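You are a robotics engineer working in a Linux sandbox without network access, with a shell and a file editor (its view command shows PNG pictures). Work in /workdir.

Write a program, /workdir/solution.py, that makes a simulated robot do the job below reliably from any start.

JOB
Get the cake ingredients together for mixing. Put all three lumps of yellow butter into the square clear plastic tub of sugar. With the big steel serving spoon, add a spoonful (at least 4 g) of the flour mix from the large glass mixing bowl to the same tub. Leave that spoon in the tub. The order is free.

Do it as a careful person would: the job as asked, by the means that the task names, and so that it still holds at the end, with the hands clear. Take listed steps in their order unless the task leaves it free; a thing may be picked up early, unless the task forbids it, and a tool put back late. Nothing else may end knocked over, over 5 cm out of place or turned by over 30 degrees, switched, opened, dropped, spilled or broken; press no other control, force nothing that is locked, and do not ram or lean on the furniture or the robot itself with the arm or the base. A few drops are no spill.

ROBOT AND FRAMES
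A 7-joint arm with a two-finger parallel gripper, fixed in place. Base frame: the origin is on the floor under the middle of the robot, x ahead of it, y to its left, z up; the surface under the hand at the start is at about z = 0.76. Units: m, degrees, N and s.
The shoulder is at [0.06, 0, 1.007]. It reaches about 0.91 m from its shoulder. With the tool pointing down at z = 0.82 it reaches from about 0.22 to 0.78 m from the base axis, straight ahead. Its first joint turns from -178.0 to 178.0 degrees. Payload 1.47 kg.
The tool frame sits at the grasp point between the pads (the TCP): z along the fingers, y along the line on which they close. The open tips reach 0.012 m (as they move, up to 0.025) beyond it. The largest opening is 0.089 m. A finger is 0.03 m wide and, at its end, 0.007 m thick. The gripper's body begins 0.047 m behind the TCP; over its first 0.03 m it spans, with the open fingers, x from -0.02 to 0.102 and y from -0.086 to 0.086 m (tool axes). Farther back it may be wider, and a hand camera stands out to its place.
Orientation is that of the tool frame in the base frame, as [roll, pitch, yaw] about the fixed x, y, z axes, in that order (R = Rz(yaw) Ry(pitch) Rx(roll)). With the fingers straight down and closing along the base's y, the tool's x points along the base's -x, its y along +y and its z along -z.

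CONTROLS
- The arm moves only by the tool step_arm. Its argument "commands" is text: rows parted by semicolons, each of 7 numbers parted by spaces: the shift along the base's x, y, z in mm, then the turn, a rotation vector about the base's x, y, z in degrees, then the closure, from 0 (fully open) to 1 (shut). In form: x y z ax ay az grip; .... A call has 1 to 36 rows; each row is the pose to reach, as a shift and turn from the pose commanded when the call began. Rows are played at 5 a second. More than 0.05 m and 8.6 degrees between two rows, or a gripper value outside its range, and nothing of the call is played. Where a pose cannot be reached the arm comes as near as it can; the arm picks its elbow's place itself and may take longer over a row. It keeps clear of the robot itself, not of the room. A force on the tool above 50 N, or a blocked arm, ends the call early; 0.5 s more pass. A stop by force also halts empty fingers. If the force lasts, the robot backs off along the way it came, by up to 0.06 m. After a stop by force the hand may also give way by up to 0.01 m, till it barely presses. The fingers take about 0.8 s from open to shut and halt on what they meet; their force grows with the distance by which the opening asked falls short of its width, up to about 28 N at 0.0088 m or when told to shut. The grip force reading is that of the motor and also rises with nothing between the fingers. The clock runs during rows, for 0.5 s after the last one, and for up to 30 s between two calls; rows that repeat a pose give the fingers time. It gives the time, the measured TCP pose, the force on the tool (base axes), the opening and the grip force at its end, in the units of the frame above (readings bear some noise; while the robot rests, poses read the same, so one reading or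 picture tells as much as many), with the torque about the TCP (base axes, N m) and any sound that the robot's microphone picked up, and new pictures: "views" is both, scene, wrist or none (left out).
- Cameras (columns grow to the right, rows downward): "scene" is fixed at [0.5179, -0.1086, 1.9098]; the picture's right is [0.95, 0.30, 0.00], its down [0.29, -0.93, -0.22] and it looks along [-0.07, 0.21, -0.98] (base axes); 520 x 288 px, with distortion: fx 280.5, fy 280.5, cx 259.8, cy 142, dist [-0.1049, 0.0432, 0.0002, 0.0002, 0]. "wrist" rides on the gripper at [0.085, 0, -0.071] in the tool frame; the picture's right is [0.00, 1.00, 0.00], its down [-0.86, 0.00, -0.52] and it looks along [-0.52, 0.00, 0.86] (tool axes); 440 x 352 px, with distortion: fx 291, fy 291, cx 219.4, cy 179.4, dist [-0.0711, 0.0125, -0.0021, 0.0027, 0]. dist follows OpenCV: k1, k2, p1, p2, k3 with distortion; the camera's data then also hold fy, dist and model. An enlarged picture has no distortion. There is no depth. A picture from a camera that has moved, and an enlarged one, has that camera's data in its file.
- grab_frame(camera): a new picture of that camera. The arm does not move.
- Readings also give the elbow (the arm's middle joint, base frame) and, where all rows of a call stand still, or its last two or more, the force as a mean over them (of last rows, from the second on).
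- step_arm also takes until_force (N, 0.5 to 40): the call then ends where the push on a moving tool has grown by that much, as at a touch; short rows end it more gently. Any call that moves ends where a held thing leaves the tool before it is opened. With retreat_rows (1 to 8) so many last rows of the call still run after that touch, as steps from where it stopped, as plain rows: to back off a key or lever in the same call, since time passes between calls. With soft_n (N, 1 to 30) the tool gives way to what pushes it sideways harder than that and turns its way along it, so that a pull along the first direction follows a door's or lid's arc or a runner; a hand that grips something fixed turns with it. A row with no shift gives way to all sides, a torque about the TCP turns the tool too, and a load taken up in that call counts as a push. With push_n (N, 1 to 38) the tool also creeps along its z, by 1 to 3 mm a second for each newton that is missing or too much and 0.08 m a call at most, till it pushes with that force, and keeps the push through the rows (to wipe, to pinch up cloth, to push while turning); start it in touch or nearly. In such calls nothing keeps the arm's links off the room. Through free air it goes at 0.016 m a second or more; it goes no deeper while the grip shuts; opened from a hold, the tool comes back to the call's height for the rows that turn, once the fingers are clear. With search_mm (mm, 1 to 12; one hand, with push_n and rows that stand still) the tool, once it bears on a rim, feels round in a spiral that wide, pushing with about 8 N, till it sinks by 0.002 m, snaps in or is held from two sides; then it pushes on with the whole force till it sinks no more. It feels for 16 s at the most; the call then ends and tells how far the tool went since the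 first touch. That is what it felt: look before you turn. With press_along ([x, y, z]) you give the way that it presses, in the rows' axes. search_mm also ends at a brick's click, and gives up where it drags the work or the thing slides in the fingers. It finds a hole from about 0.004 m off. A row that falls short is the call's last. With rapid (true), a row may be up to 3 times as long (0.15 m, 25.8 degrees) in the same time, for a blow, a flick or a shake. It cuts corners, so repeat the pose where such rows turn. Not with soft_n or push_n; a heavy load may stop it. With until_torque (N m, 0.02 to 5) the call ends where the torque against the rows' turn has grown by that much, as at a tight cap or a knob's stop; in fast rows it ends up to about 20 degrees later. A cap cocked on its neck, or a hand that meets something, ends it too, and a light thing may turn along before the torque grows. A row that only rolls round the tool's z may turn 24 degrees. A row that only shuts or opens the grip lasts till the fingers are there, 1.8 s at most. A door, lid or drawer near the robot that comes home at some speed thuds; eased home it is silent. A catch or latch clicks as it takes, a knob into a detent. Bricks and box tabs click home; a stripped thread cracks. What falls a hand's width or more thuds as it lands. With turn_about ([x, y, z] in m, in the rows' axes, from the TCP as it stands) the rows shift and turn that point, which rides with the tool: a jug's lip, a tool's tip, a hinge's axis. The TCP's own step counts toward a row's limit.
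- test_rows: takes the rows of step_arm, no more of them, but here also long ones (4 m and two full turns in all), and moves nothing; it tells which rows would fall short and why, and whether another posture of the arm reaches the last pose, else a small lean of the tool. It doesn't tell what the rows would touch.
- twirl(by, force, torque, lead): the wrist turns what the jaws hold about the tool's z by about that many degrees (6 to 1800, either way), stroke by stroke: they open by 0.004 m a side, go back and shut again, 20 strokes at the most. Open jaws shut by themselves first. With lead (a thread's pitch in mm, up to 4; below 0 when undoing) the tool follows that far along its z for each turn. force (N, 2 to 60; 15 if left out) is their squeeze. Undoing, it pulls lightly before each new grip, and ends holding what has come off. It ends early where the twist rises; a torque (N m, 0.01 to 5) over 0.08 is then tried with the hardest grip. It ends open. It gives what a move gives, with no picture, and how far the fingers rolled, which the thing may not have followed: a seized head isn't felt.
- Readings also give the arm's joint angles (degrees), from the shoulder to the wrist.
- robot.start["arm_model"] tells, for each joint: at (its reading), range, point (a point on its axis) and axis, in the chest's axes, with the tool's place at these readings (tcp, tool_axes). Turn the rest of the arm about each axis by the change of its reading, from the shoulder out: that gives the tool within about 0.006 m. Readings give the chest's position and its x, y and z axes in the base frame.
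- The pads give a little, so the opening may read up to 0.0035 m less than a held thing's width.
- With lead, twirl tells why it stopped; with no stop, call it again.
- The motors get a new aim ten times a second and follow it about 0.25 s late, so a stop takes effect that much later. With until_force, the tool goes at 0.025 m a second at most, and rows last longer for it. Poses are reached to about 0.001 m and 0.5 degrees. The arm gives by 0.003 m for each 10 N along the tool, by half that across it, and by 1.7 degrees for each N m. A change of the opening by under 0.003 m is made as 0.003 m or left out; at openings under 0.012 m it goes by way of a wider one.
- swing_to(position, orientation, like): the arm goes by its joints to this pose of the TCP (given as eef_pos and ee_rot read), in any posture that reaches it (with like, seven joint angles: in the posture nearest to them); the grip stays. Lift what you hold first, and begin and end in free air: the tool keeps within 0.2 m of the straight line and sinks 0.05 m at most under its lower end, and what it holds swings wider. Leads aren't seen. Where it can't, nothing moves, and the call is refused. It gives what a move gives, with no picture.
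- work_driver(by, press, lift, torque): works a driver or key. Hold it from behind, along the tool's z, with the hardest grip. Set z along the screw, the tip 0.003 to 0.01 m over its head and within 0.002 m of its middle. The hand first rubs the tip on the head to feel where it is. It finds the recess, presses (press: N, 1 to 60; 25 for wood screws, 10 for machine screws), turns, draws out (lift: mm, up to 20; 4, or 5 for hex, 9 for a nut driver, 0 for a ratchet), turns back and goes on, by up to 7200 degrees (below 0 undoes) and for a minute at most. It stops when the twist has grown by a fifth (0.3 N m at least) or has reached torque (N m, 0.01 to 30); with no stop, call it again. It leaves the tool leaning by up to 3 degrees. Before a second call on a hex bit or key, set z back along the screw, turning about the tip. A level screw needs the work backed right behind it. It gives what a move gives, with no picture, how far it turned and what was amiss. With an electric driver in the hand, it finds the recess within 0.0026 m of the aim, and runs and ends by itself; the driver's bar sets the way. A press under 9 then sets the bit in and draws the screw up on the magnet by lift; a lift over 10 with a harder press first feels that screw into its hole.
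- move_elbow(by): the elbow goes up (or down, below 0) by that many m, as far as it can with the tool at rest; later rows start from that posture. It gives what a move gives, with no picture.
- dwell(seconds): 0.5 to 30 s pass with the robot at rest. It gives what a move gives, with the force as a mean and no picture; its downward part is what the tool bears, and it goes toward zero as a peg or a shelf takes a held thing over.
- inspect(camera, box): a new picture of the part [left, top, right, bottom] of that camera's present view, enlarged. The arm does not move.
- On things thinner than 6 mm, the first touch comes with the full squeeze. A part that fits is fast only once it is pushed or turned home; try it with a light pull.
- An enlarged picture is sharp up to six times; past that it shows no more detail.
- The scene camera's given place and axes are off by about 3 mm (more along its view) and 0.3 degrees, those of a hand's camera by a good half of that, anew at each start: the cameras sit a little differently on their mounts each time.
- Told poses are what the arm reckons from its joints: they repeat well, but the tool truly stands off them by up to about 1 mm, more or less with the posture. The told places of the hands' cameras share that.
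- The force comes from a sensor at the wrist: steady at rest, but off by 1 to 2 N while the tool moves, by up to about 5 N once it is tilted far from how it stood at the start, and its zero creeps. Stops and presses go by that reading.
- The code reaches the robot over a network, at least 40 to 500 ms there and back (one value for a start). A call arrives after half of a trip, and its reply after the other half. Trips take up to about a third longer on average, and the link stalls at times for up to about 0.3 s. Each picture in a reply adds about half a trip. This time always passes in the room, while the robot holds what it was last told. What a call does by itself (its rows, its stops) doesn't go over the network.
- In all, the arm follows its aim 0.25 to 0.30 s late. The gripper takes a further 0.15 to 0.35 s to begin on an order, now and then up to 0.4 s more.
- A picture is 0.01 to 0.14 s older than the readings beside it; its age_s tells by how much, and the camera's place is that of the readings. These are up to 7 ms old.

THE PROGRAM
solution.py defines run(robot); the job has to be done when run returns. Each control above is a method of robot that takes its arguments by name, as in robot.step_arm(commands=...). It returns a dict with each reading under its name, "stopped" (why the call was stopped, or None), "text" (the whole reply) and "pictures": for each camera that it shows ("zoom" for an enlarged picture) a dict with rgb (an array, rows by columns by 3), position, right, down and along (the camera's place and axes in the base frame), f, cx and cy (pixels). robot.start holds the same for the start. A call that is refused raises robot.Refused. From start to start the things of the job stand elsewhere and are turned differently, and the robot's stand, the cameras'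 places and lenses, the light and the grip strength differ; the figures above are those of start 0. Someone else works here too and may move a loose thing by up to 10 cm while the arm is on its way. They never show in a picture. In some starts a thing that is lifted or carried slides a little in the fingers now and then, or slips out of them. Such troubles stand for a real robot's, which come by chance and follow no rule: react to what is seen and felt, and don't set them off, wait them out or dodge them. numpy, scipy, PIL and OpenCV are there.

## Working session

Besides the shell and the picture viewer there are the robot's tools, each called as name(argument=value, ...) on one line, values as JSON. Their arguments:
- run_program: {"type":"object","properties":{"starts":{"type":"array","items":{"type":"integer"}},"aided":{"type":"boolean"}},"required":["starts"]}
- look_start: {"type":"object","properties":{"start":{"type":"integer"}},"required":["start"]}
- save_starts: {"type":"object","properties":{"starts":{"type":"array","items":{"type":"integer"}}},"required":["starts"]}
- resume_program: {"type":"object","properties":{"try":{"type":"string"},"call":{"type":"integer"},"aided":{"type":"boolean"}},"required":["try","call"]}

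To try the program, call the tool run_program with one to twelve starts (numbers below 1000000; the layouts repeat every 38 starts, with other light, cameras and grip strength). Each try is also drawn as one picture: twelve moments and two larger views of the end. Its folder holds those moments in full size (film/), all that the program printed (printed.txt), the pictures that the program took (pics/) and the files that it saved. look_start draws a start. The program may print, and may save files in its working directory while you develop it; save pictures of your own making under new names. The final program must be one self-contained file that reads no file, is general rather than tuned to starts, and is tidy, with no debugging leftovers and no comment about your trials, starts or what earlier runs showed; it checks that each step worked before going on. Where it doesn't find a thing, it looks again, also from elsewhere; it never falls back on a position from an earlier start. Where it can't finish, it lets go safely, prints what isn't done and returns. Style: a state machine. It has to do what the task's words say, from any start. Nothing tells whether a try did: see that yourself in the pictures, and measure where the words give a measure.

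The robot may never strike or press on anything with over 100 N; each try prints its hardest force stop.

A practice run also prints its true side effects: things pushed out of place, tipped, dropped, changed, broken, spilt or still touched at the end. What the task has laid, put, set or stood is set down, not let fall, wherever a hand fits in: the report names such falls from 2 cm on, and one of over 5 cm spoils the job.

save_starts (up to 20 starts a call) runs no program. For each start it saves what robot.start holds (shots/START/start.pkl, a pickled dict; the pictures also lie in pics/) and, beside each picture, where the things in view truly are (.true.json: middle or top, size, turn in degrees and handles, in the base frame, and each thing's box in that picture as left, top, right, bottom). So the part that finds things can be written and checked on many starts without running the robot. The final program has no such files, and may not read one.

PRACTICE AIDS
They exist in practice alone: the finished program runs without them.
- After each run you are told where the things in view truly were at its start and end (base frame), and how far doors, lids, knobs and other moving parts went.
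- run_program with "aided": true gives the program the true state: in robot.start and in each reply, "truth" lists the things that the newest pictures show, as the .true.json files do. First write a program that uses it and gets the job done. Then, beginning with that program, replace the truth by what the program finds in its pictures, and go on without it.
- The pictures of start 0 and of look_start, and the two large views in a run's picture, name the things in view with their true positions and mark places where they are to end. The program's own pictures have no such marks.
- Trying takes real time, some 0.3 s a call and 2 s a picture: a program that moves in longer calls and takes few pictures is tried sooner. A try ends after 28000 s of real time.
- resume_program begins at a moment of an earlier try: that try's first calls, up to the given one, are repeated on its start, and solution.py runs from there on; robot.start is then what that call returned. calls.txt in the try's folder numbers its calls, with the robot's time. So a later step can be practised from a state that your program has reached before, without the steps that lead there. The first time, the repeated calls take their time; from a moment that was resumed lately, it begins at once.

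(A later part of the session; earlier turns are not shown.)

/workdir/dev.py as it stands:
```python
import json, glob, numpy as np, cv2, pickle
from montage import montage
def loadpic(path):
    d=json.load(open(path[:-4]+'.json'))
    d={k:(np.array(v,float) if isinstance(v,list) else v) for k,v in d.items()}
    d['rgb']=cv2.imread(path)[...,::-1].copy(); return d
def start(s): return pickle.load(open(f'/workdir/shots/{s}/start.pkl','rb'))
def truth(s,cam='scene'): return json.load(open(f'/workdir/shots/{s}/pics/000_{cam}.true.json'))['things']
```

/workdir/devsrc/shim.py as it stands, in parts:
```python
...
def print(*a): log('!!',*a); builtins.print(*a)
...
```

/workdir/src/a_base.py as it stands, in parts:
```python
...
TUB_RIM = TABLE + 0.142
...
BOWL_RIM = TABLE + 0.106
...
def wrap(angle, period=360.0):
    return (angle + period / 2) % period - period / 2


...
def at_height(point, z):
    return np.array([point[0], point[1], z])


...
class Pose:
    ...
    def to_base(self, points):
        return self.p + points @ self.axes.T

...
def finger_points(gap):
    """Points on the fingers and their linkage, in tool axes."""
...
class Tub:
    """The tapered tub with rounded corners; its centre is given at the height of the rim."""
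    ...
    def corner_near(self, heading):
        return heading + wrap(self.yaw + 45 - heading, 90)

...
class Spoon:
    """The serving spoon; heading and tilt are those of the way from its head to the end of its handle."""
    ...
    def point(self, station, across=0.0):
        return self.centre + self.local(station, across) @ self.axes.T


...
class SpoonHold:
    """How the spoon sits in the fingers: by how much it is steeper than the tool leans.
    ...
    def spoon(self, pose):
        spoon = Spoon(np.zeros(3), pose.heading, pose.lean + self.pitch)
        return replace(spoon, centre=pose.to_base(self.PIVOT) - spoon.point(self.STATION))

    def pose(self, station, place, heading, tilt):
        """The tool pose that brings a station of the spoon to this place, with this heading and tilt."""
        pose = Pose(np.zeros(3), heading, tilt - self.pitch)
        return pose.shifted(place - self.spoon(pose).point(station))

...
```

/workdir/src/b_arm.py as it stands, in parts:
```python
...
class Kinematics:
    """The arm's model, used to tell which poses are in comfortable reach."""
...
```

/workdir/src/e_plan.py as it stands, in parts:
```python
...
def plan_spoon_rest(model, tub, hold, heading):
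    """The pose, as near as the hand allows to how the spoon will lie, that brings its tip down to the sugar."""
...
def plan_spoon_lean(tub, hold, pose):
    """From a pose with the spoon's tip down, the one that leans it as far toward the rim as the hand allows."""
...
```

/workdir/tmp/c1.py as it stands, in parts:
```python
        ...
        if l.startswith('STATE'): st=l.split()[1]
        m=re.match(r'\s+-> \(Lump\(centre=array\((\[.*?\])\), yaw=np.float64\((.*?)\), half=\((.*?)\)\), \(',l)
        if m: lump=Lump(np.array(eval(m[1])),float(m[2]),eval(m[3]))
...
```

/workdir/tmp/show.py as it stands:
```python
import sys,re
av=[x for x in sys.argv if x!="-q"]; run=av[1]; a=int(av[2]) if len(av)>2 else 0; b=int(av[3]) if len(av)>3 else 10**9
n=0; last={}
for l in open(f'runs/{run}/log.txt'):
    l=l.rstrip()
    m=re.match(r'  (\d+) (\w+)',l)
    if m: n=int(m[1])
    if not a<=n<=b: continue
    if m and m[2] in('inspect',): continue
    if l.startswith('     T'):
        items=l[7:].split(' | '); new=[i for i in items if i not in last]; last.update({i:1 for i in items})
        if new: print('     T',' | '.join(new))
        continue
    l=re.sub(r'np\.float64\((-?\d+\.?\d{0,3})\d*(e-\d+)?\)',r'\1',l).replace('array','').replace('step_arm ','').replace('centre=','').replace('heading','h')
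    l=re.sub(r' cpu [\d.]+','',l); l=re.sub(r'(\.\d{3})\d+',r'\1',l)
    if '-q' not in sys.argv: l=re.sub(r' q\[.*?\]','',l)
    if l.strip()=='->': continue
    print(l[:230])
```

```bash
cd /workdir && python3 tmp/show.py 020_start5 0 45 | cut -c1-220; echo; python3 tmp/show.py 020_start17 | cut -c1-220
```

```text
STATE survey
  1 t4.4 p[0.256, -0.370, 1.100] rot[-179.9, -9.9, -62.2] F[0.4, 0.2, -0.3] gap 0.088 sq 0.1 ask 0.088
  2 swing_to t5.8 p[0.256, -0.370, 1.099] rot[-179.8, -9.9, -62.2] F[0.1, 0.2, 0.0] gap 0.088 sq 0.0
  3 grab_frame scene
     T piece [0.671, 0.375, 0.784] y-32.0 t0 | tub [0.531, 0.201, 0.831] y-45.0 t0 | piece [0.729, 0.296, 0.789] y-2.0 t0 | piece [0.585, 0.582, 0.782] y121.0 t0 | spoon [0.752, -0.01, 0.833] y-173.0 t33
   -> (Tub(([0.534, 0.196, 0.902]), yaw=-44.645), ([ 0.706, -0.02 ,  0.866]), None, 0)
STATE size_up_spoon
  6 t12.4 p[0.728, -0.020, 1.065] rot[179.5, -20.2, -1.5] F[-0.2, -0.1, -0.1] gap 0.088 sq 0.1 ask 0.088
  7 swing_to t13.8 p[0.727, -0.021, 1.064] rot[179.7, -20.1, -1.5] F[0.1, 0.5, 0.1] gap 0.088 sq 0.1
  8 grab_frame wrist
   -> (([ 0.71 , -0.017,  0.866]), Spoon(([ 0.759, -0.008,  0.833]), h=6.289, tilt=33.711))
STATE grip_spoon
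  9 t16.6 p[0.739, -0.009, 0.892] rot[-179.7, -27.6, 6.0] F[0.2, 0.1, 0.0] gap 0.030 sq 0.0 ask 0.030
  10 t19.5 p[0.763, -0.007, 0.848] rot[-179.7, -27.6, 6.0] F[0.3, 0.2, 0.1] gap 0.030 sq 0.1 ask 0.030
  11 t20.8 p[0.763, -0.008, 0.848] rot[-179.8, -27.6, 6.1] F[0.3, -0.4, 0.3] gap 0.009 sq 27.9 ask 0.000
   -> SpoonHold(pitch=6)
STATE scoop
  12 t24.5 p[0.759, -0.008, 0.886] rot[-179.7, 1.2, 6.0] F[0.4, 0.1, -1.0] gap 0.008 sq 27.8 ask 0.000
  13 grab_frame wrist
     T spoon [0.746, -0.009, 0.868] y-174.0 t24
     H [-11.8  -0.5  18.4] pitch 25 yaw -0 tilt 24 | believed [-8.7 -0.  13.8] SpoonHold(pitch=10.0)
   -> SpoonHold(pitch=25.0)
STATE level_spoon
  14 t32.0 p[0.665, -0.116, 0.978] rot[-179.9, 23.2, -90.0] F[0.1, 0.4, -0.6] gap 0.008 sq 28.5 ask 0.000
  15 grab_frame wrist
     T spoon [0.665, -0.098, 0.964] y90.0 t5
     H [-10.8   0.1  20.1] pitch 28 yaw -0 tilt 5 | believed [-5.2  0.  20.9] SpoonHold(pitch=25.0)
   -> SpoonHold(pitch=27.5)
STATE carry_spoon
  16 t35.9 p[0.534, 0.118, 0.979] rot[-179.7, 25.6, -89.9] F[-0.2, -0.3, -0.8] gap 0.008 sq 27.9 ask 0.000
  17 grab_frame wrist
     T spoon [0.535, 0.136, 0.966] y90.0 t3
     H [-10.7  -0.7  19.4] pitch 28 yaw -0 tilt 3 | believed [-4.5  0.  22. ] SpoonHold(pitch=27.5)
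!! carry_spoon: the tub is not under the spoon
STATE recover
  18 dwell t38.4 p[0.535, 0.117, 0.979] rot[-179.7, 25.6, -89.9] F[0.03, -0.25, -0.79] M[0.01, 0.0, -0.02] gap 0.008 sq 27.5
  19 t42.5 p[0.665, -0.109, 0.999] rot[-179.7, 13.8, -90.0] F[0.1, 0.0, -0.5] gap 0.008 sq 27.6 ask 0.000
  20 grab_frame scene
     T spoon [0.666, -0.096, 0.982] y90.0 t17
     H [-9.2 -1.  20. ] pitch 30 yaw -0 tilt 17 | believed [-4.5 -0.  22. ] SpoonHold(pitch=27.5)
     T spoon [0.665, -0.096, 0.982] y90.0 t17
     H [-9.2  0.  20. ] pitch 30 yaw -0 tilt 17 | believed [-4.5 -0.  22. ] SpoonHold(pitch=27.5)
STATE level_spoon
  22 t46.4 p[0.665, -0.116, 0.978] rot[-179.8, 25.8, -89.9] F[0.2, 0.1, -0.5] gap 0.008 sq 27.9 ask 0.000
  23 grab_frame wrist
     T spoon [0.666, -0.099, 0.964] y90.0 t5
     H [-9.2 -0.9 21. ] pitch 30 yaw -0 tilt 5 | believed [-4.5  0.  22. ] SpoonHold(pitch=27.5)
   -> SpoonHold(pitch=29.5)
STATE carry_spoon
  24 t50.1 p[0.534, 0.117, 0.979] rot[-179.8, 27.7, -89.8] F[-0.1, -0.2, -0.4] gap 0.008 sq 28.2 ask 0.000
  25 grab_frame wrist
     H [-10.1  -0.7  20.5] pitch 30 yaw -0 tilt 3 | believed [-3.8 -0.  22.8] SpoonHold(pitch=29.5)
!! carry_spoon: the tub is not under the spoon
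STATE recover
  26 dwell t52.6 p[0.534, 0.117, 0.979] rot[-179.8, 27.7, -89.8] F[-0.01, -0.07, -0.56] M[-0.05, -0.01, -0.04] gap 0.008 sq 28.1
  27 t56.7 p[0.665, -0.11, 1.000] rot[-180.0, 15.7, -89.8] F[0.0, 0.2, -0.9] gap 0.008 sq 28.2 ask 0.000
  28 grab_frame scene
     T spoon [0.665, -0.096, 0.983] y90.0 t15
     H [-8.8  0.  20.1] pitch 30 yaw -0 tilt 15 | believed [-3.8  0.  22.8] SpoonHold(pitch=29.5)
     H [-8.8  0.  20.1] pitch 30 yaw -0 tilt 15 | believed [-3.8  0.  22.8] SpoonHold(pitch=29.5)
STATE level_spoon
  30 t60.4 p[0.666, -0.117, 0.979] rot[-179.8, 27.8, -89.8] F[0.2, 0.0, -0.6] gap 0.008 sq 27.8 ask 0.000
  31 grab_frame wrist
     T spoon [0.666, -0.1, 0.966] y90.0 t3
     H [-8.6 -0.9 19.7] pitch 30 yaw -0 tilt 3 | believed [-3.8 -0.  22.8] SpoonHold(pitch=29.5)
   -> SpoonHold(pitch=30.0)
STATE carry_spoon
  32 t64.2 p[0.534, 0.117, 0.979] rot[-179.7, 28.1, -89.6] F[0.5, -0.2, -0.7] gap 0.008 sq 28.2 ask 0.000
  33 grab_frame wrist
     T spoon [0.535, 0.134, 0.965] y90.0 t6
     H [-7.7 -0.6 20.7] pitch 34 yaw -0 tilt 6 | believed [-3.7  0.  23. ] SpoonHold(pitch=30.0)
!! carry_spoon: the tub is not under the spoon
STATE recover
  34 dwell t66.7 p[0.535, 0.117, 0.979] rot[-179.7, 28.1, -89.6] F[0.37, -0.08, -0.62] M[-0.02, 0.03, -0.03] gap 0.008 sq 28.1
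  35 t70.8 p[0.665, -0.110, 1.000] rot[-179.7, 18.9, -89.9] F[-0.1, 0.0, -0.6] gap 0.008 sq 28.2 ask 0.000
  36 grab_frame scene
     T spoon [0.665, -0.097, 0.984] y90.0 t15
     H [-7.2  0.1 20.5] pitch 34 yaw -0 tilt 15 | believed [-2.6 -0.  24.2] SpoonHold(pitch=33.0)
     H [-7.2  0.1 20.5] pitch 34 yaw -0 tilt 15 | believed [-2.6 -0.  24.2] SpoonHold(pitch=33.0)
STATE level_spoon
  38 t74.5 p[0.666, -0.118, 0.980] rot[-179.9, 31.0, -89.8] F[0.2, 0.2, -0.6] gap 0.008 sq 27.4 ask 0.000
  39 grab_frame wrist
     T spoon [0.666, -0.101, 0.966] y90.0 t3
     H [-6.8 -0.8 20.9] pitch 34 yaw -0 tilt 3 | believed [-2.6 -0.  24.2] SpoonHold(pitch=33.0)
   -> SpoonHold(pitch=33.0)
STATE carry_spoon
  40 t78.2 p[0.535, 0.116, 0.980] rot[-179.9, 31.0, -89.8] F[0.3, -0.1, -0.4] gap 0.008 sq 28.1 ask 0.000
  41 grab_frame wrist
     T spoon [0.535, 0.134, 0.966] y90.0 t3
     H [-7.3 -0.6 21.2] pitch 34 yaw -0 tilt 3 | believed [-2.6 -0.  24.2] SpoonHold(pitch=33.0)
!! carry_spoon: the tub is not under the spoon
STATE recover
  42 dwell t80.6 p[0.535, 0.116, 0.980] rot[-179.9, 31.0, -89.8] F[0.25, -0.15, -0.5] M[-0.04, 0.02, -0.03] gap 0.008 sq 28.3
  43 t84.7 p[0.665, -0.110, 1.000] rot[-179.7, 18.7, -89.6] F[0.3, 0.3, -0.8] gap 0.008 sq 28.5 ask 0.000
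  44 grab_frame scene
     H [-7.3  0.2 20.3] pitch 34 yaw -0 tilt 15 | believed [-2.8 -0.  24. ] SpoonHold(pitch=32.5)
     H [-7.3  0.2 20.3] pitch 34 yaw -0 tilt 15 | believed [-2.8 -0.  24. ] SpoonHold(pitch=32.5)
STATE level_spoon

STATE survey
  1 t4.7 p[0.279, -0.358, 1.100] rot[-180.0, -10.3, -58.4] F[0.0, 0.0, 0.0] gap 0.088 sq 0.1 ask 0.088
  2 grab_frame scene
     T piece [0.341, 0.314, 0.784] y-88.0 t0 | tub [0.579, 0.17, 0.831] y-65.0 t0 | piece [0.553, 0.472, 0.789] y-165.0 t0 | piece [0.656, 0.386, 0.782] y165.0 t0 | spoon [0.702, -0.06, 0.833] y-173.0 t33
   -> (Tub(([0.581, 0.169, 0.902]), yaw=25.385), ([ 0.656, -0.066,  0.866]), None, 0)
STATE size_up_spoon
  5 t10.1 p[0.677, -0.068, 1.064] rot[179.9, -19.9, -6.2] F[0.2, -0.1, 0.0] gap 0.088 sq 0.2 ask 0.088
  6 grab_frame wrist
   -> (([ 0.656, -0.066,  0.866]), Spoon(([ 0.71 , -0.056,  0.834]), h=6.615, tilt=34.447))
STATE grip_spoon
  7 t12.8 p[0.689, -0.058, 0.894] rot[179.8, -26.3, 6.5] F[-0.1, -0.3, -0.3] gap 0.029 sq 0.1 ask 0.030
  8 t15.6 p[0.712, -0.055, 0.849] rot[179.8, -26.3, 6.5] F[0.0, 0.0, 0.0] gap 0.029 sq 0.1 ask 0.030
  9 t17.0 p[0.712, -0.056, 0.849] rot[179.7, -26.2, 6.6] F[0.0, -0.6, -0.3] gap 0.009 sq 22.9 ask 0.000
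   -> SpoonHold(pitch=8)
STATE scoop
  10 t20.8 p[0.709, -0.056, 0.886] rot[-180.0, 3.2, 6.7] F[0.1, 0.2, -0.8] gap 0.009 sq 22.4 ask 0.000
  11 grab_frame wrist
     T spoon [0.702, -0.057, 0.853] y-173.0 t41
     H [-6.3 -0.1 34.2] pitch 44 yaw 0 tilt 41 | believed [-8.4  0.  14.8] SpoonHold(pitch=12.0)
   -> SpoonHold(pitch=12.0)
STATE refill
  12 t24.9 p[0.757, -0.054, 0.922] rot[180.0, -29.7, 6.8] F[-0.2, -0.2, -0.2] gap 0.009 sq 22.6 ask 0.000
  13 t28.7 p[0.702, -0.060, 0.871] rot[179.9, -29.7, 6.9] F[0.8, -0.1, 0.1] gap 0.009 sq 23.2 ask 0.000
STATE scoop
  14 t32.7 p[0.704, -0.059, 0.887] rot[179.9, 2.9, 6.8] F[1.0, 0.3, 0.5] gap 0.009 sq 23.0 ask 0.000
  15 grab_frame wrist
     T spoon [0.696, -0.061, 0.846] y-173.0 t41
     H [-6.3  0.  41.3] pitch 44 yaw 0 tilt 41 | believed [-8.4  0.  14.8] SpoonHold(pitch=12.0)
   -> SpoonHold(pitch=24.5)
STATE level_spoon
  16 t38.7 p[0.644, 0.033, 0.977] rot[179.9, 22.4, 70.5] F[0.1, 0.2, -0.2] gap 0.009 sq 23.0 ask 0.000
  17 grab_frame wrist
     T spoon [0.64, 0.019, 0.933] y-109.0 t40
     H [ 3.2  0.1 47.5] pitch 62 yaw 1 tilt 40 | believed [-5.4  0.  20.7] SpoonHold(pitch=24.5)
   -> SpoonHold(pitch=24.5)
STATE refill
  18 t43.9 p[0.756, -0.053, 0.927] rot[-179.9, -17.5, 6.6] F[-0.3, 0.0, 0.1] gap 0.008 sq 22.8 ask 0.000
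  19 t47.7 p[0.701, -0.060, 0.876] rot[-180.0, -17.6, 6.6] F[1.8, 0.0, 1.1] gap 0.008 sq 23.3 ask 0.000
STATE scoop
  20 t51.5 p[0.704, -0.060, 0.896] rot[179.9, 12.5, 6.6] F[0.8, 0.4, 0.5] gap 0.008 sq 22.1 ask 0.000
  21 grab_frame wrist
     T spoon [0.699, -0.061, 0.854] y-173.0 t46
     H [ 3.6  0.4 42.3] pitch 58 yaw 0 tilt 46 | believed [-5.4  0.  20.7] SpoonHold(pitch=24.5)
   -> SpoonHold(pitch=24.5)
STATE refill
  22 t55.8 p[0.756, -0.054, 0.926] rot[-180.0, -17.5, 6.6] F[-0.3, -0.2, -0.8] gap 0.008 sq 23.1 ask 0.000
  23 t59.6 p[0.702, -0.060, 0.876] rot[180.0, -17.6, 6.7] F[1.7, 0.1, 1.2] gap 0.008 sq 22.9 ask 0.000
STATE scoop
  24 t63.4 p[0.704, -0.060, 0.896] rot[-179.8, 12.7, 6.7] F[0.5, 0.3, 0.2] gap 0.008 sq 23.0 ask 0.000
  25 grab_frame wrist
     T spoon [0.701, -0.061, 0.855] y-174.0 t47
     H [ 5.4  0.6 40.9] pitch 59 yaw -1 tilt 47 | believed [-5.4  0.  20.7] SpoonHold(pitch=24.5)
   -> SpoonHold(pitch=34.0)
STATE level_spoon
  26 t71.5 p[0.577, -0.157, 0.980] rot[-179.9, 32.1, -109.5] F[-0.3, -0.1, -0.7] gap 0.008 sq 23.0 ask 0.000
  27 grab_frame wrist
     T spoon [0.582, -0.144, 0.94] y71.0 t38
     H [10.1 -0.2 41.7] pitch 70 yaw 1 tilt 38 | believed [-2.3  0.  24.6] SpoonHold(pitch=34.0)
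   -> SpoonHold(pitch=34.0)
STATE refill
!! refill: no flour shows on the spoon
STATE give_up
  28 t79.1 p[0.756, -0.054, 0.930] rot[180.0, -8.0, 6.7] F[-0.6, 0.0, -0.5] gap 0.008 sq 22.3 ask 0.000
  29 t82.9 p[0.701, -0.060, 0.880] rot[179.9, -8.0, 6.7] F[1.3, -0.1, 1.0] gap 0.008 sq 23.1 ask 0.000
  30 t84.3 p[0.701, -0.06, 0.880] rot[179.9, -8.0, 6.8] F[0.1, 0.0, 0.0] gap 0.03 sq 0.1 ask 0.030
  31 t86.5 p[0.701, -0.060, 0.949] rot[179.9, -8.0, 6.8] F[0.1, -0.3, -0.3] gap 0.03 sq 0.0 ask 0.030
  32 t90.9 p[0.279, -0.358, 1.099] rot[-179.8, -10.2, -58.4] F[0.0, 0.0, -0.1] gap 0.03 sq 0.0 ask 0.030
  33 swing_to t92.2 p[0.279, -0.358, 1.099] rot[-179.8, -10.1, -58.3] F[0.2, 0.1, 0.1] gap 0.03 sq 0.1
!! Not done. Not known to be in the tub: a spoonful of flour, the spoon.
```

```bash
cd /workdir && ls runs/020_start5/pics runs/020_start17/pics runs/020_start34/pics | head -120; cat montage.py
```

```text
runs/020_start17/pics:
000_scene.json
000_scene.png
000_wrist.json
000_wrist.png
002_scene.json
002_scene.png
003_zoom.json
003_zoom.png
004_zoom.json
004_zoom.png
007_wrist.json
007_wrist.png
014_wrist.json
014_wrist.png
019_wrist.json
019_wrist.png
022_wrist.json
022_wrist.png
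028_wrist.json
028_wrist.png
033_wrist.json
033_wrist.png
036_wrist.json
036_wrist.png

runs/020_start34/pics:
000_scene.json
000_scene.png
000_wrist.json
000_wrist.png
004_scene.json
004_scene.png
005_zoom.json
005_zoom.png
006_zoom.json
006_zoom.png
010_wrist.json
010_wrist.png
017_wrist.json
017_wrist.png
020_wrist.json
020_wrist.png
022_wrist.json
022_wrist.png
026_scene.json
026_scene.png
027_zoom.json
027_zoom.png
029_wrist.json
029_wrist.png
032_wrist.json
032_wrist.png
036_scene.json
036_scene.png
037_zoom.json
037_zoom.png
039_wrist.json
039_wrist.png
042_wrist.json
042_wrist.png
046_scene.json
046_scene.png
047_zoom.json
047_zoom.png
049_wrist.json
049_wrist.png
052_wrist.json
052_wrist.png
056_scene.json
056_scene.png
057_zoom.json
057_zoom.png
059_wrist.json
059_wrist.png
062_wrist.json
062_wrist.png
066_scene.json
066_scene.png
067_zoom.json
067_zoom.png
069_wrist.json
069_wrist.png
072_wrist.json
072_wrist.png
076_scene.json
076_scene.png
077_zoom.json
077_zoom.png
079_wrist.json
079_wrist.png
082_wrist.json
082_wrist.png
086_scene.json
086_scene.png
087_zoom.json
087_zoom.png
089_wrist.json
089_wrist.png
092_wrist.json
092_wrist.png
095_scene.json
095_scene.png
096_zoom.json
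096_zoom.png
098_wrist.json
098_wrist.png
101_wrist.json
101_wrist.png
104_scene.json
104_scene.png
105_zoom.json
105_zoom.png
107_wrist.json
107_wrist.png
109_wrist.json
109_wrist.png
113_scene.json
113_scene.png
114_zoom.json
import cv2, numpy as np, sys
def montage(ims, cols, labels=None):
    h=max(i.shape[0] for i in ims); w=max(i.shape[1] for i in ims)
    rows=(len(ims)+cols-1)//cols
    M=np.zeros((rows*h,cols*w,3),np.uint8)
    for k,i in enumerate(ims):
        i=i.copy()
        if labels: cv2.putText(i,str(labels[k]),(4,16),cv2.FONT_HERSHEY_SIMPLEX,0.55,(0,255,0),1)
        M[(k//cols)*h:(k//cols)*h+i.shape[0],(k%cols)*w:(k%cols)*w+i.shape[1]]=i
    return M
if __name__=='__main__':
    out=sys.argv[1]; cols=int(sys.argv[2]); fs=sys.argv[3:]
    cv2.imwrite(out,montage([cv2.imread(f) for f in fs],cols,[f[-28:] for f in fs]))
```

```bash
cd /workdir && python3 montage.py tmp/m.png 4 runs/020_start17/pics/{014,019,022,028}_wrist.png runs/020_start34/pics/{017,020,022}_wrist.png $(ls runs/020_start5/pics/*_wrist.png | sed -n 5p)
```

```text
(no output)
```

View /workdir/tmp/m.png

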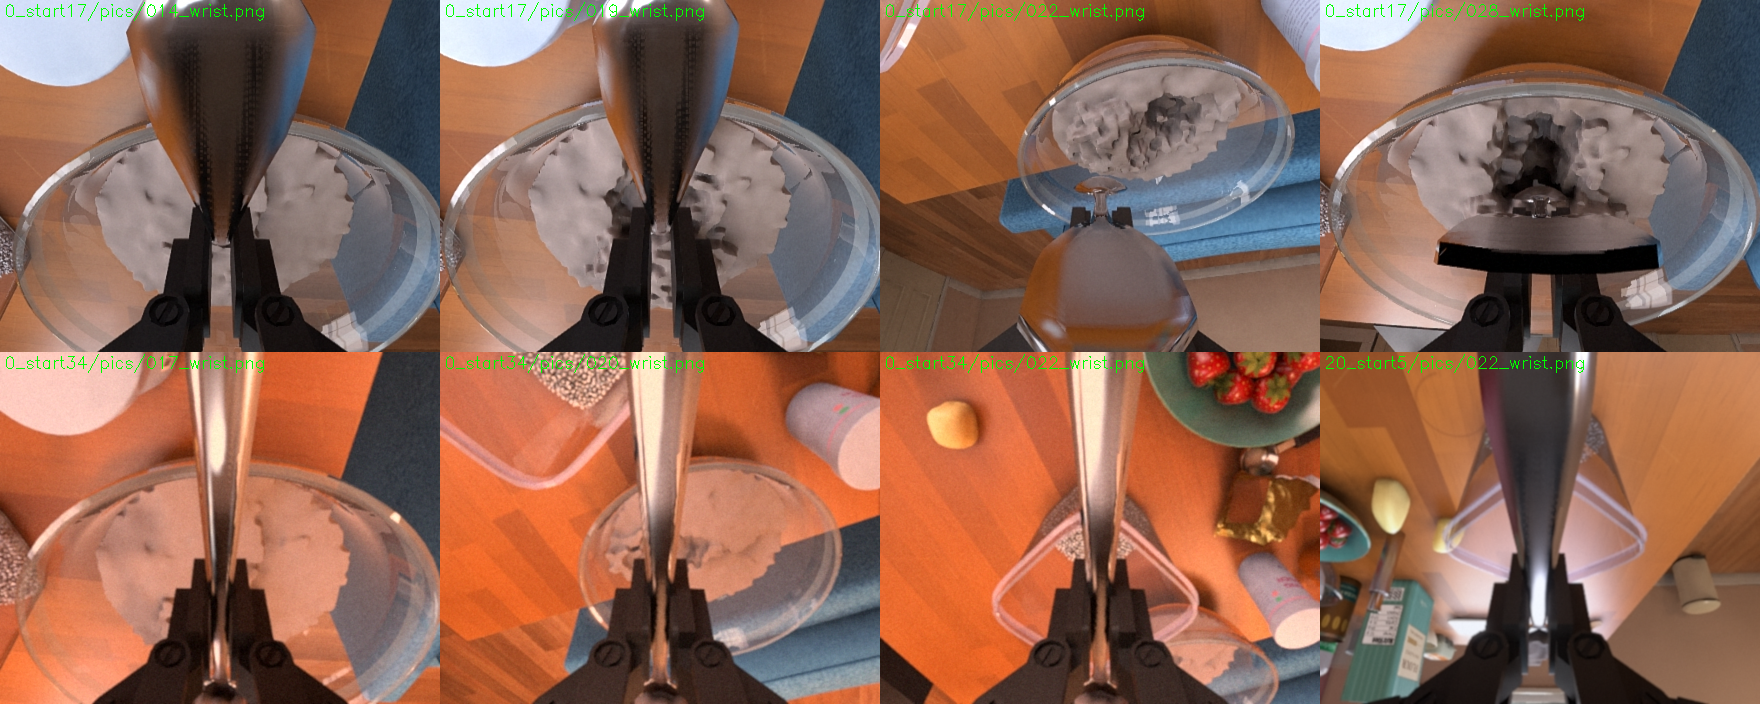

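```bash
cd /workdir && for r in runs/019* runs/020_start{13,15,28,31,37,34}; do echo "== $r $(grep -m1 -A3 'STATE grip_spoon' $r/log.txt | tail -1 | grep -o 'gap.*ask')"; grep -m1 ' T ' $r/log.txt | grep -o 'spoon.*'; grep -m1 'Spoon(' $r/log.txt | grep -o 'Spoon(.*' | sed 's/np.float64//g' | cut -c1-120; grep ' H ' $r/log.txt | head -5 | cut -c1-60; done; cat tmp/sil.py | head -50
```

```text
== runs/019_start11 gap 0.0083 sq 28.1 ask
spoon [0.702, -0.06, 0.833] y-173.0 t33
Spoon(centre=array([ 0.705, -0.057,  0.833]), heading=(5.533995594411451), tilt=(33.74276594638019)))
     H [-9.5  0.3 11.1] pitch 6 yaw 0 tilt 33 | believed [-8
     H [-9.1  0.6 11.4] pitch 12 yaw 0 tilt 5 | believed [-7
     H [-9.5 -0.2 11.7] pitch 10 yaw -0 tilt 5 | believed [-
     H [-9.5 -0.3 10.7] pitch 9 yaw -0 tilt 4 | believed [-7
     H [-10.2   0.4  10.5] pitch 6 yaw 1 tilt 55 | believed 
== runs/019_start12 gap 0.009 sq 27.9 ask
spoon [0.702, -0.11, 0.833] y-173.0 t33
Spoon(centre=array([ 0.708, -0.107,  0.833]), heading=(6.2651819452419755), tilt=(33.5637560500069)))
     H [-12.6   0.5   8.4] pitch 2 yaw 1 tilt 33 | believed 
     H [-12.8   0.   10.3] pitch 7 yaw 1 tilt 4 | believed [
     H [-13.1  -0.7  10.1] pitch 6 yaw 1 tilt 5 | believed [
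     H [-13.3  -0.   10.1] pitch 6 yaw -0 tilt 5 | believed 
     H [-13.    0.6   9.7] pitch 4 yaw -0 tilt 57 | believed
== runs/019_start13 gap 0.0085 sq 27.9 ask
spoon [0.702, -0.11, 0.833] y-173.0 t33
Spoon(centre=array([ 0.706, -0.108,  0.833]), heading=(6.437317274315421), tilt=(33.900936830377034)))
     H [-11.2   0.5  11.1] pitch 2 yaw 1 tilt 33 | believed 
     H [-11.1  -0.   12.9] pitch 6 yaw 1 tilt 3 | believed [
     H [-8.8  0.4 15. ] pitch 9 yaw 0 tilt 8 | believed [-8.
     H [-9.3  0.1 14. ] pitch 9 yaw 0 tilt 8 | believed [-8.
     H [-9.3 -0.6 14.6] pitch 9 yaw 0 tilt 62 | believed [-8
== runs/019_start14 gap 0.0087 sq 26.1 ask
spoon [0.752, -0.11, 0.833] y-173.0 t33
Spoon(centre=array([ 0.756, -0.107,  0.833]), heading=(5.9574234692797505), tilt=(33.783397106441136)))
     H [-11.5   0.5   7.5] pitch -10 yaw 1 tilt 33 | believe
     H [-11.4   0.9   6.6] pitch -4 yaw 0 tilt 5 | believed 
     H [-10.8   0.3   7.8] pitch -6 yaw -0 tilt 5 | believed
     H [-10.7   0.5   7.8] pitch -6 yaw 0 tilt 5 | believed 
     H [-12.    1.1   7.8] pitch -9 yaw 1 tilt 56 | believed
== runs/019_start15 gap 0.0088 sq 24.3 ask
spoon [0.752, -0.11, 0.833] y-173.0 t33
Spoon(centre=array([ 0.756, -0.107,  0.833]), heading=(5.97955586152827), tilt=(33.73678550315769)))
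     H [-11.3   0.9   8.2] pitch -6 yaw 1 tilt 33 | believed
     H [-11.4   0.3   9.5] pitch 0 yaw 0 tilt 5 | believed [
     H [-9.2  0.1 13.8] pitch 6 yaw -1 tilt 13 | believed [-
     H [-8.8  0.  13.8] pitch 6 yaw 0 tilt 13 | believed [-8
     H [-8.9  0.7 13.9] pitch 6 yaw -1 tilt 67 | believed [-
== runs/019_start16 gap 0.0084 sq 28.6 ask
spoon [0.702, -0.11, 0.833] y-173.0 t33
Spoon(centre=array([ 0.707, -0.106,  0.833]), heading=(6.082620474048169), tilt=(33.66745988212616)))
     H [-11.6   0.9   9.2] pitch 2 yaw 1 tilt 33 | believed 
     H [-12.6   0.2  10.5] pitch 8 yaw -0 tilt 5 | believed 
     H [-11.9   0.9  10. ] pitch 6 yaw -0 tilt 5 | believed 
     H [-10.8   1.1   9. ] pitch 6 yaw -0 tilt 5 | believed 
     H [-11.4   0.2   8.5] pitch 2 yaw -0 tilt 55 | believed
== runs/019_start17 gap 0.0092 sq 22.5 ask
spoon [0.702, -0.06, 0.833] y-173.0 t33
Spoon(centre=array([ 0.711, -0.056,  0.834]), heading=(6.451870265969027), tilt=(34.08208883503812)))
     H [-15.2   0.9   7.9] pitch 2 yaw 2 tilt 33 | believed 
     H [-12.9   0.7  17.3] pitch 19 yaw 1 tilt 16 | believed
     H [-13.5   0.2  17.1] pitch 19 yaw -0 tilt 18 | believe
     H [-13.4  -0.1  17.1] pitch 19 yaw 0 tilt 18 | believed
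     H [-13.8   0.5  17. ] pitch 19 yaw 0 tilt 72 | believed
== runs/019_start18 gap 0.0087 sq 28.0 ask
spoon [0.702, -0.11, 0.833] y-173.0 t33
Spoon(centre=array([ 0.708, -0.107,  0.833]), heading=(6.30902258421605), tilt=(33.49305481897535)))
     H [-12.4   0.9   9.6] pitch 4 yaw 1 tilt 34 | believed 
     H [-12.1   0.5  10.2] pitch 8 yaw -0 tilt 5 | believed 
     H [-11.8   0.8  10. ] pitch 6 yaw 0 tilt 5 | believed [
     H [-11.6   0.3  10. ] pitch 6 yaw 0 tilt 5 | believed [
     H [-12.4   0.4  10.5] pitch 4 yaw 0 tilt 57 | believed 
== runs/019_start19 gap 0.0084 sq 21.6 ask
spoon [0.702, -0.11, 0.833] y-173.0 t33
Spoon(centre=array([ 0.704, -0.104,  0.833]), heading=(6.265543703437384), tilt=(33.3852514910329)))
     H [-9.   1.4 10.2] pitch 3 yaw 1 tilt 33 | believed [-8
     H [-9.9  0.9  9.9] pitch 8 yaw -0 tilt 5 | believed [-8
     H [-9.6  0.5 11. ] pitch 5 yaw -0 tilt 4 | believed [-8
     H [-10.    0.4  10. ] pitch 5 yaw 0 tilt 4 | believed [
     H [-10.2   0.1  10.1] pitch 3 yaw 0 tilt 56 | believed 
== runs/019_start31 gap 0.0088 sq 28.3 ask
spoon [0.539, 0.525, 0.833] y-128.0 t33
Spoon(centre=array([0.539, 0.529, 0.833]), heading=(51.78044097332225), tilt=(33.43176986104171)))
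     H [-10.5  -0.5   6.9] pitch -13 yaw 1 tilt 33 | believe
     H [-11.3  -0.6   7. ] pitch -7 yaw 0 tilt 6 | believed 
     H [-11.7  -0.4   5.8] pitch -9 yaw -0 tilt 6 | believed
     H [-12.2  -0.2   6.7] pitch -9 yaw 1 tilt 6 | believed 
     H [-11.2  -0.3   6.4] pitch -13 yaw -0 tilt 56 | believ
== runs/019_start37 gap 0.0088 sq 27.9 ask
spoon [-0.01, -0.702, 0.833] y97.0 t33
Spoon(centre=array([-0.006, -0.707,  0.833]), heading=(276.6958974222817), tilt=(33.72371485890872)))
     H [-12.7   2.2   7.6] pitch -10 yaw 0 tilt 33 | believe
     H [-12.5   1.9   8.3] pitch -3 yaw 0 tilt 6 | believed 
     H [-11.1   0.7   7.7] pitch -5 yaw -0 tilt 6 | believed
     H [-11.3  -0.1   7.7] pitch -5 yaw 0 tilt 6 | believed 
     H [-12.7   0.3   8.6] pitch -8 yaw 0 tilt 57 | believed
== runs/019_start5 gap 0.0088 sq 27.7 ask
spoon [0.752, -0.01, 0.833] y-173.0 t33
Spoon(centre=array([ 0.759, -0.008,  0.832]), heading=(6.194273288657595), tilt=(33.30272803916306)))
     H [-13.4   1.1   6.9] pitch -5 yaw -0 tilt 33 | believe
     H [-15.6   0.5  16.4] pitch 12 yaw -0 tilt 17 | believe
     H [-13.5  -0.7  20.3] pitch 19 yaw -0 tilt 26 | believe
     H [-13.3  -0.7  19.3] pitch 17 yaw 0 tilt 24 | believed
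     H [-13.   -0.5  18.8] pitch 17 yaw 1 tilt 78 | believed
== runs/020_start13 gap 0.0089 sq 28.4 ask
spoon [0.702, -0.11, 0.833] y-173.0 t33
Spoon(centre=array([ 0.706, -0.108,  0.834]), heading=(6.358842568033408), tilt=(34.40937009552889)))
     H [-12.2   0.4  13.5] pitch 10 yaw -0 tilt 7 | believed
     H [-12.5   0.8  12.4] pitch 9 yaw 0 tilt 6 | believed [
     H [-12.    0.8  13.7] pitch 9 yaw 0 tilt 6 | believed [
     H [-11.5   0.3  14.8] pitch 11 yaw 0 tilt 65 | believed
== runs/020_start15 gap 0.0088 sq 23.7 ask
spoon [0.752, -0.11, 0.833] y-173.0 t33
Spoon(centre=array([ 0.756, -0.107,  0.834]), heading=(5.825513847014584), tilt=(34.23519386864869)))
     H [-12.6   0.1  11.4] pitch 8 yaw 0 tilt 7 | believed [
     H [-12.8  -0.7  11.3] pitch 8 yaw 0 tilt 4 | believed [
     H [-12.7  -0.3  11.9] pitch 9 yaw 0 tilt 4 | believed [
     H [-13.2  -0.4  11.5] pitch 7 yaw -1 tilt 60 | believed
== runs/020_start28 gap 0.0092 sq 27.8 ask
spoon [0.702, -0.01, 0.833] y-173.0 t33
Spoon(centre=array([ 0.709, -0.008,  0.834]), heading=(6.580878613989114), tilt=(34.10012739445613)))
     H [-13.2  -0.7  15.6] pitch 18 yaw 0 tilt 15 | believed
     H [-14.1  -0.7  15.4] pitch 18 yaw -0 tilt 11 | believe
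     H [-13.4  -1.3  15.9] pitch 19 yaw -0 tilt 6 | believed
     H [-13.9  -0.1  15.6] pitch 18 yaw 0 tilt 62 | believed
== runs/020_start31 gap 0.0088 sq 28.0 ask
spoon [0.539, 0.525, 0.833] y-128.0 t33
Spoon(centre=array([0.54 , 0.529, 0.834]), heading=(51.972096602651334), tilt=(33.964019627729535)))
     H [-13.1  -0.4  10.2] pitch 6 yaw 0 tilt 7 | believed [
     H [-11.3   0.1  11.6] pitch 8 yaw -0 tilt 7 | believed 
     H [-11.2  -0.3  11.6] pitch 8 yaw -0 tilt 24 | believed
     H [-10.7  -0.2  11.2] pitch 8 yaw 0 tilt 61 | believed 
== runs/020_start37 gap 0.0088 sq 27.9 ask
spoon [-0.01, -0.702, 0.833] y97.0 t33
Spoon(centre=array([-0.006, -0.707,  0.834]), heading=(276.83259847507634), tilt=(34.18014794873156)))
     H [-13.8   1.    9.2] pitch 6 yaw 0 tilt 7 | believed [
     H [-13.1   0.1   9. ] pitch 8 yaw -0 tilt 7 | believed 
     H [-13.5   0.7   9.6] pitch 7 yaw -0 tilt 6 | believed 
     H [-13.4  -0.    9.7] pitch 4 yaw 1 tilt 60 | believed 
== runs/020_start34 gap 0.0087 sq 27.9 ask
spoon [0.752, -0.06, 0.833] y-173.0 t33
Spoon(centre=array([ 0.756, -0.057,  0.833]), heading=(5.86503984165036), tilt=(33.89621695385649)))
     H [-12.6   0.9  10.4] pitch 8 yaw 0 tilt 7 | believed [
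     H [-12.9   0.5  10.5] pitch 9 yaw -0 tilt 6 | believed 
     H [-11.9   0.8  11. ] pitch 8 yaw -0 tilt 9 | believed 
     H [-12.9   0.8  10.5] pitch 6 yaw -0 tilt 14 | believed
     H [-12.9   0.8  10.5] pitch 6 yaw -0 tilt 14 | believed
import sys; sys.path.insert(0,'/workdir')
from lib import *
from montage import montage
ims=[]
for f,ax in (('sil_x_0',1),('sil_x_55',1),('sil_x_80',1),('sil_y',0)):
    pic,p,R,gap=pickle.load(open(f'runs/005_start0/{f}.pkl','rb'))
    s=2.2
    u,v=np.meshgrid((np.arange(480)-240)/s/1000,(np.arange(520)-430)/s/1000)
    P=p+u[...,None]*R[:,ax]+v[...,None]*R[:,2]
    q=undist_project(pic,P.reshape(-1,3)).reshape(520,480,2).astype(np.float32)
    im=cv2.remap(pic['rgb'][...,::-1].copy(),q[...,0],q[...,1],cv2.INTER_CUBIC)
    im=(255*(im/255.)**0.6).astype(np.uint8)
    for mm in range(-100,101,20):
        x=int(240+mm*s); cv2.line(im,(x,0),(x,519),(0,255,0) if mm==0 else (255,200,0),1); cv2.putText(im,str(mm),(x-10,515),0,0.35,(0,0,0))
    for mm in range(-180,41,20):
        y=int(430+mm*s); cv2.line(im,(0,y),(479,y),(0,255,0) if mm==0 else (255,200,0),1); cv2.putText(im,str(mm),(0,y-2),0,0.35,(0,0,0))
    ims.append(im)
cv2.imwrite('tmp/m1.png',montage(ims,4))
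```

```bash
cd /workdir && cat tmp/pre.py && cat > tmp/t9.py <<'EOF'
exec(open('/workdir/tmp/pre.py').read())
s=13
st=start(s); m=Kinematics(st); T=truth(s); g=lambda n:[t for t in T if n in t['name']][0]
bowl=at_height(g('bowl')['centre'],BOWL_RIM); tub=Tub(at_height(g('tub')['centre'],TUB_RIM),g('tub')['yaw'])
sp=Spoon(np.array(g('spoon')['centre']),wrap(g('spoon')['yaw']+180),33.)
for stn in (0.035,0.025,0.015,0.005):
  for pz in (0.004,0.012):
    SpoonHold.STATION=stn; SpoonHold.PIVOT=np.array([0.02,0,pz]); out=f'{stn} {pz}'
    h=SpoonHold(8); pose=h.pose(stn,sp.point(stn),sp.heading,sp.tilt)
    out+=' finger low %.3f'%pose.to_base(finger_points(0.03))[:,2].min()
    for pitch in (0,8,16,28):
        h=SpoonHold(pitch); hd=tub.corner_near(30)
        rest=plan_spoon_rest(m,tub,h,hd); r=h.spoon(rest); l=h.spoon(plan_spoon_lean(tub,h,rest))
        out+=f" | p{pitch} rest {r.tilt:.0f} z{r.point(Spoon.TIP)[2]:.3f} lean {l.tilt:.0f} c{l.centre[2]:.3f}"
    print(out)
EOF
python3 tmp/t9.py
```

```text
import sys; sys.path.insert(0,'/workdir')
from dev import *
import time
exec(''.join(open(f).read() for f in sorted(glob.glob('/workdir/src/[a-e]_*.py'))))
np.set_printoptions(precision=3,suppress=True,linewidth=180)
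def view_of(d):
    v=View.__new__(View); v.__dict__.update(d['view']); v.rgb=v.rgb.astype(np.float32)/255; return v
DATA={int(f.split('start')[1].split('/')[0]):pickle.load(open(f,'rb')) for f in sorted(glob.glob('/workdir/runs/0*/data.pkl'))}
DATA={k:d for k,d in DATA.items() if 'tub1' in d}
def tr(d,n): return [t for t in d['truth'] if n in t['name']]
def bgr(v): return np.ascontiguousarray((v.rgb[...,::-1]*255).astype(np.uint8))
0.035 0.004 finger low 0.821 | p0 rest 58 z0.780 lean 57 c0.882 | p8 rest 56 z0.776 lean 55 c0.876 | p16 rest 54 z0.775 lean 54 c0.874 | p28 rest 52 z0.775 lean 52 c0.871
0.035 0.012 finger low 0.828 | p0 rest 56 z0.776 lean 54 c0.875 | p8 rest 54 z0.775 lean 52 c0.871 | p16 rest 52 z0.775 lean 51 c0.870 | p28 rest 50 z0.775 lean 50 c0.868
0.025 0.004 finger low 0.816 | p0 rest 56 z0.788 lean 54 c0.887 | p8 rest 54 z0.780 lean 54 c0.879 | p16 rest 52 z0.775 lean 50 c0.868 | p28 rest 50 z0.775 lean 48 c0.865
0.025 0.012 finger low 0.824 | p0 rest 54 z0.784 lean 51 c0.879 | p8 rest 50 z0.776 lean 49 c0.868 | p16 rest 48 z0.775 lean 48 c0.865 | p28 rest 48 z0.775 lean 48 c0.865
0.015 0.004 finger low 0.811 | p0 rest 52 z0.798 lean 50 c0.891 | p8 rest 48 z0.790 lean 47 c0.879 | p16 rest 50 z0.780 lean 47 c0.869 | p28 rest 46 z0.776 lean 46 c0.863
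0.015 0.012 finger low 0.819 | p0 rest 48 z0.794 lean 47 c0.883 | p8 rest 46 z0.784 lean 45 c0.870 | p16 rest 46 z0.776 lean 46 c0.863 | p28 rest 46 z0.776 lean 46 c0.863
0.005 0.004 finger low 0.806 | p0 rest 48 z0.806 lean 46 c0.893 | p8 rest 46 z0.798 lean 42 c0.879 | p16 rest 44 z0.790 lean 44 c0.874 | p28 rest 48 z0.776 lean 48 c0.866
0.005 0.012 finger low 0.814 | p0 rest 42 z0.802 lean 40 c0.880 | p8 rest 44 z0.792 lean 43 c0.875 | p16 rest 46 z0.782 lean 46 c0.869 | p28 rest 46 z0.776 lean 46 c0.863
```

```bash
cd /workdir && cat tmp/holdset.py; cat dev.py; cat runs/020_start5/pics/022_wrist.json; head -30 runs/020_start5/calls.txt | cut -c1-150
```

```text
exec(open('/workdir/tmp/pre.py').read())
import re
def holdset(pattern):
    out=[]
    for d in sorted(glob.glob('/workdir/runs/'+pattern)):
        pics=sorted(glob.glob(d+'/pics/*_wrist.png'))[1:]; k=-1; st=None
        for l in open(d+'/log.txt'):
            if l.startswith('STATE'): st=l.split()[1]
            m=re.search(r' p(\[.*?\]) rot(\[.*?\])',l)
            if m: p=np.array(eval(m[1])); R=Rotation.from_euler('xyz',eval(m[2]),degrees=True).as_matrix()
            if 'grab_frame wrist' in l: k+=1
            m=re.search(r'H \[(.*?)\] pitch (\S+) yaw (\S+) tilt (\S+)',l)
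            if m and k>=0:
                h=wrap(bearing(R[:,1])+90); pose=Pose(p,h,float(np.degrees(np.arctan2(R[:,2]@toward(h),-R[2,2]))))
                if out and out[-1]['file']==pics[k]: continue
                out.append(dict(file=pics[k],state=st,pose=pose,R=R,centre=np.array(m[1].split(),float)/1000,pitch=float(m[2]),view=View(loadpic(pics[k])),run=d.split('/')[-1]))
    return out
import json, glob, numpy as np, cv2, pickle
from montage import montage
def loadpic(path):
    d=json.load(open(path[:-4]+'.json'))
    d={k:(np.array(v,float) if isinstance(v,list) else v) for k,v in d.items()}
    d['rgb']=cv2.imread(path)[...,::-1].copy(); return d
def start(s): return pickle.load(open(f'/workdir/shots/{s}/start.pkl','rb'))
def truth(s,cam='scene'): return json.load(open(f'/workdir/shots/{s}/pics/000_{cam}.true.json'))['things']
{"position": [0.5351, 0.0105, 1.0058], "right": [-1.0, -0.0006, -0.0024], "down": [-0.0023, 0.5483, 0.8363], "along": [0.0008, 0.8363, -0.5483], "f": 291.0, "cx": 219.4, "cy": 179.4, "fy": 291.0, "dist": [-0.0711, 0.0125, -0.0021, 0.0027, 0], "model": "radial", "age_s": 0.12}1 4.4 s step_arm
2 5.8 s swing_to
3 6.0 s grab_frame
4 6.9 s inspect
5 7.5 s inspect
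6 12.4 s step_arm
7 13.8 s swing_to
8 13.9 s grab_frame
9 16.6 s step_arm
10 19.5 s step_arm
11 20.8 s step_arm
12 24.5 s step_arm
13 24.6 s grab_frame
14 32.0 s step_arm
15 32.2 s grab_frame
16 35.9 s step_arm
17 36.0 s grab_frame
18 38.4 s dwell
19 42.5 s step_arm
20 42.6 s grab_frame
21 43.5 s inspect
22 46.4 s step_arm
23 46.5 s grab_frame
24 50.1 s step_arm
25 50.3 s grab_frame
26 52.6 s dwell
27 56.7 s step_arm
28 56.8 s grab_frame
29 57.7 s inspect
30 60.4 s step_arm
```

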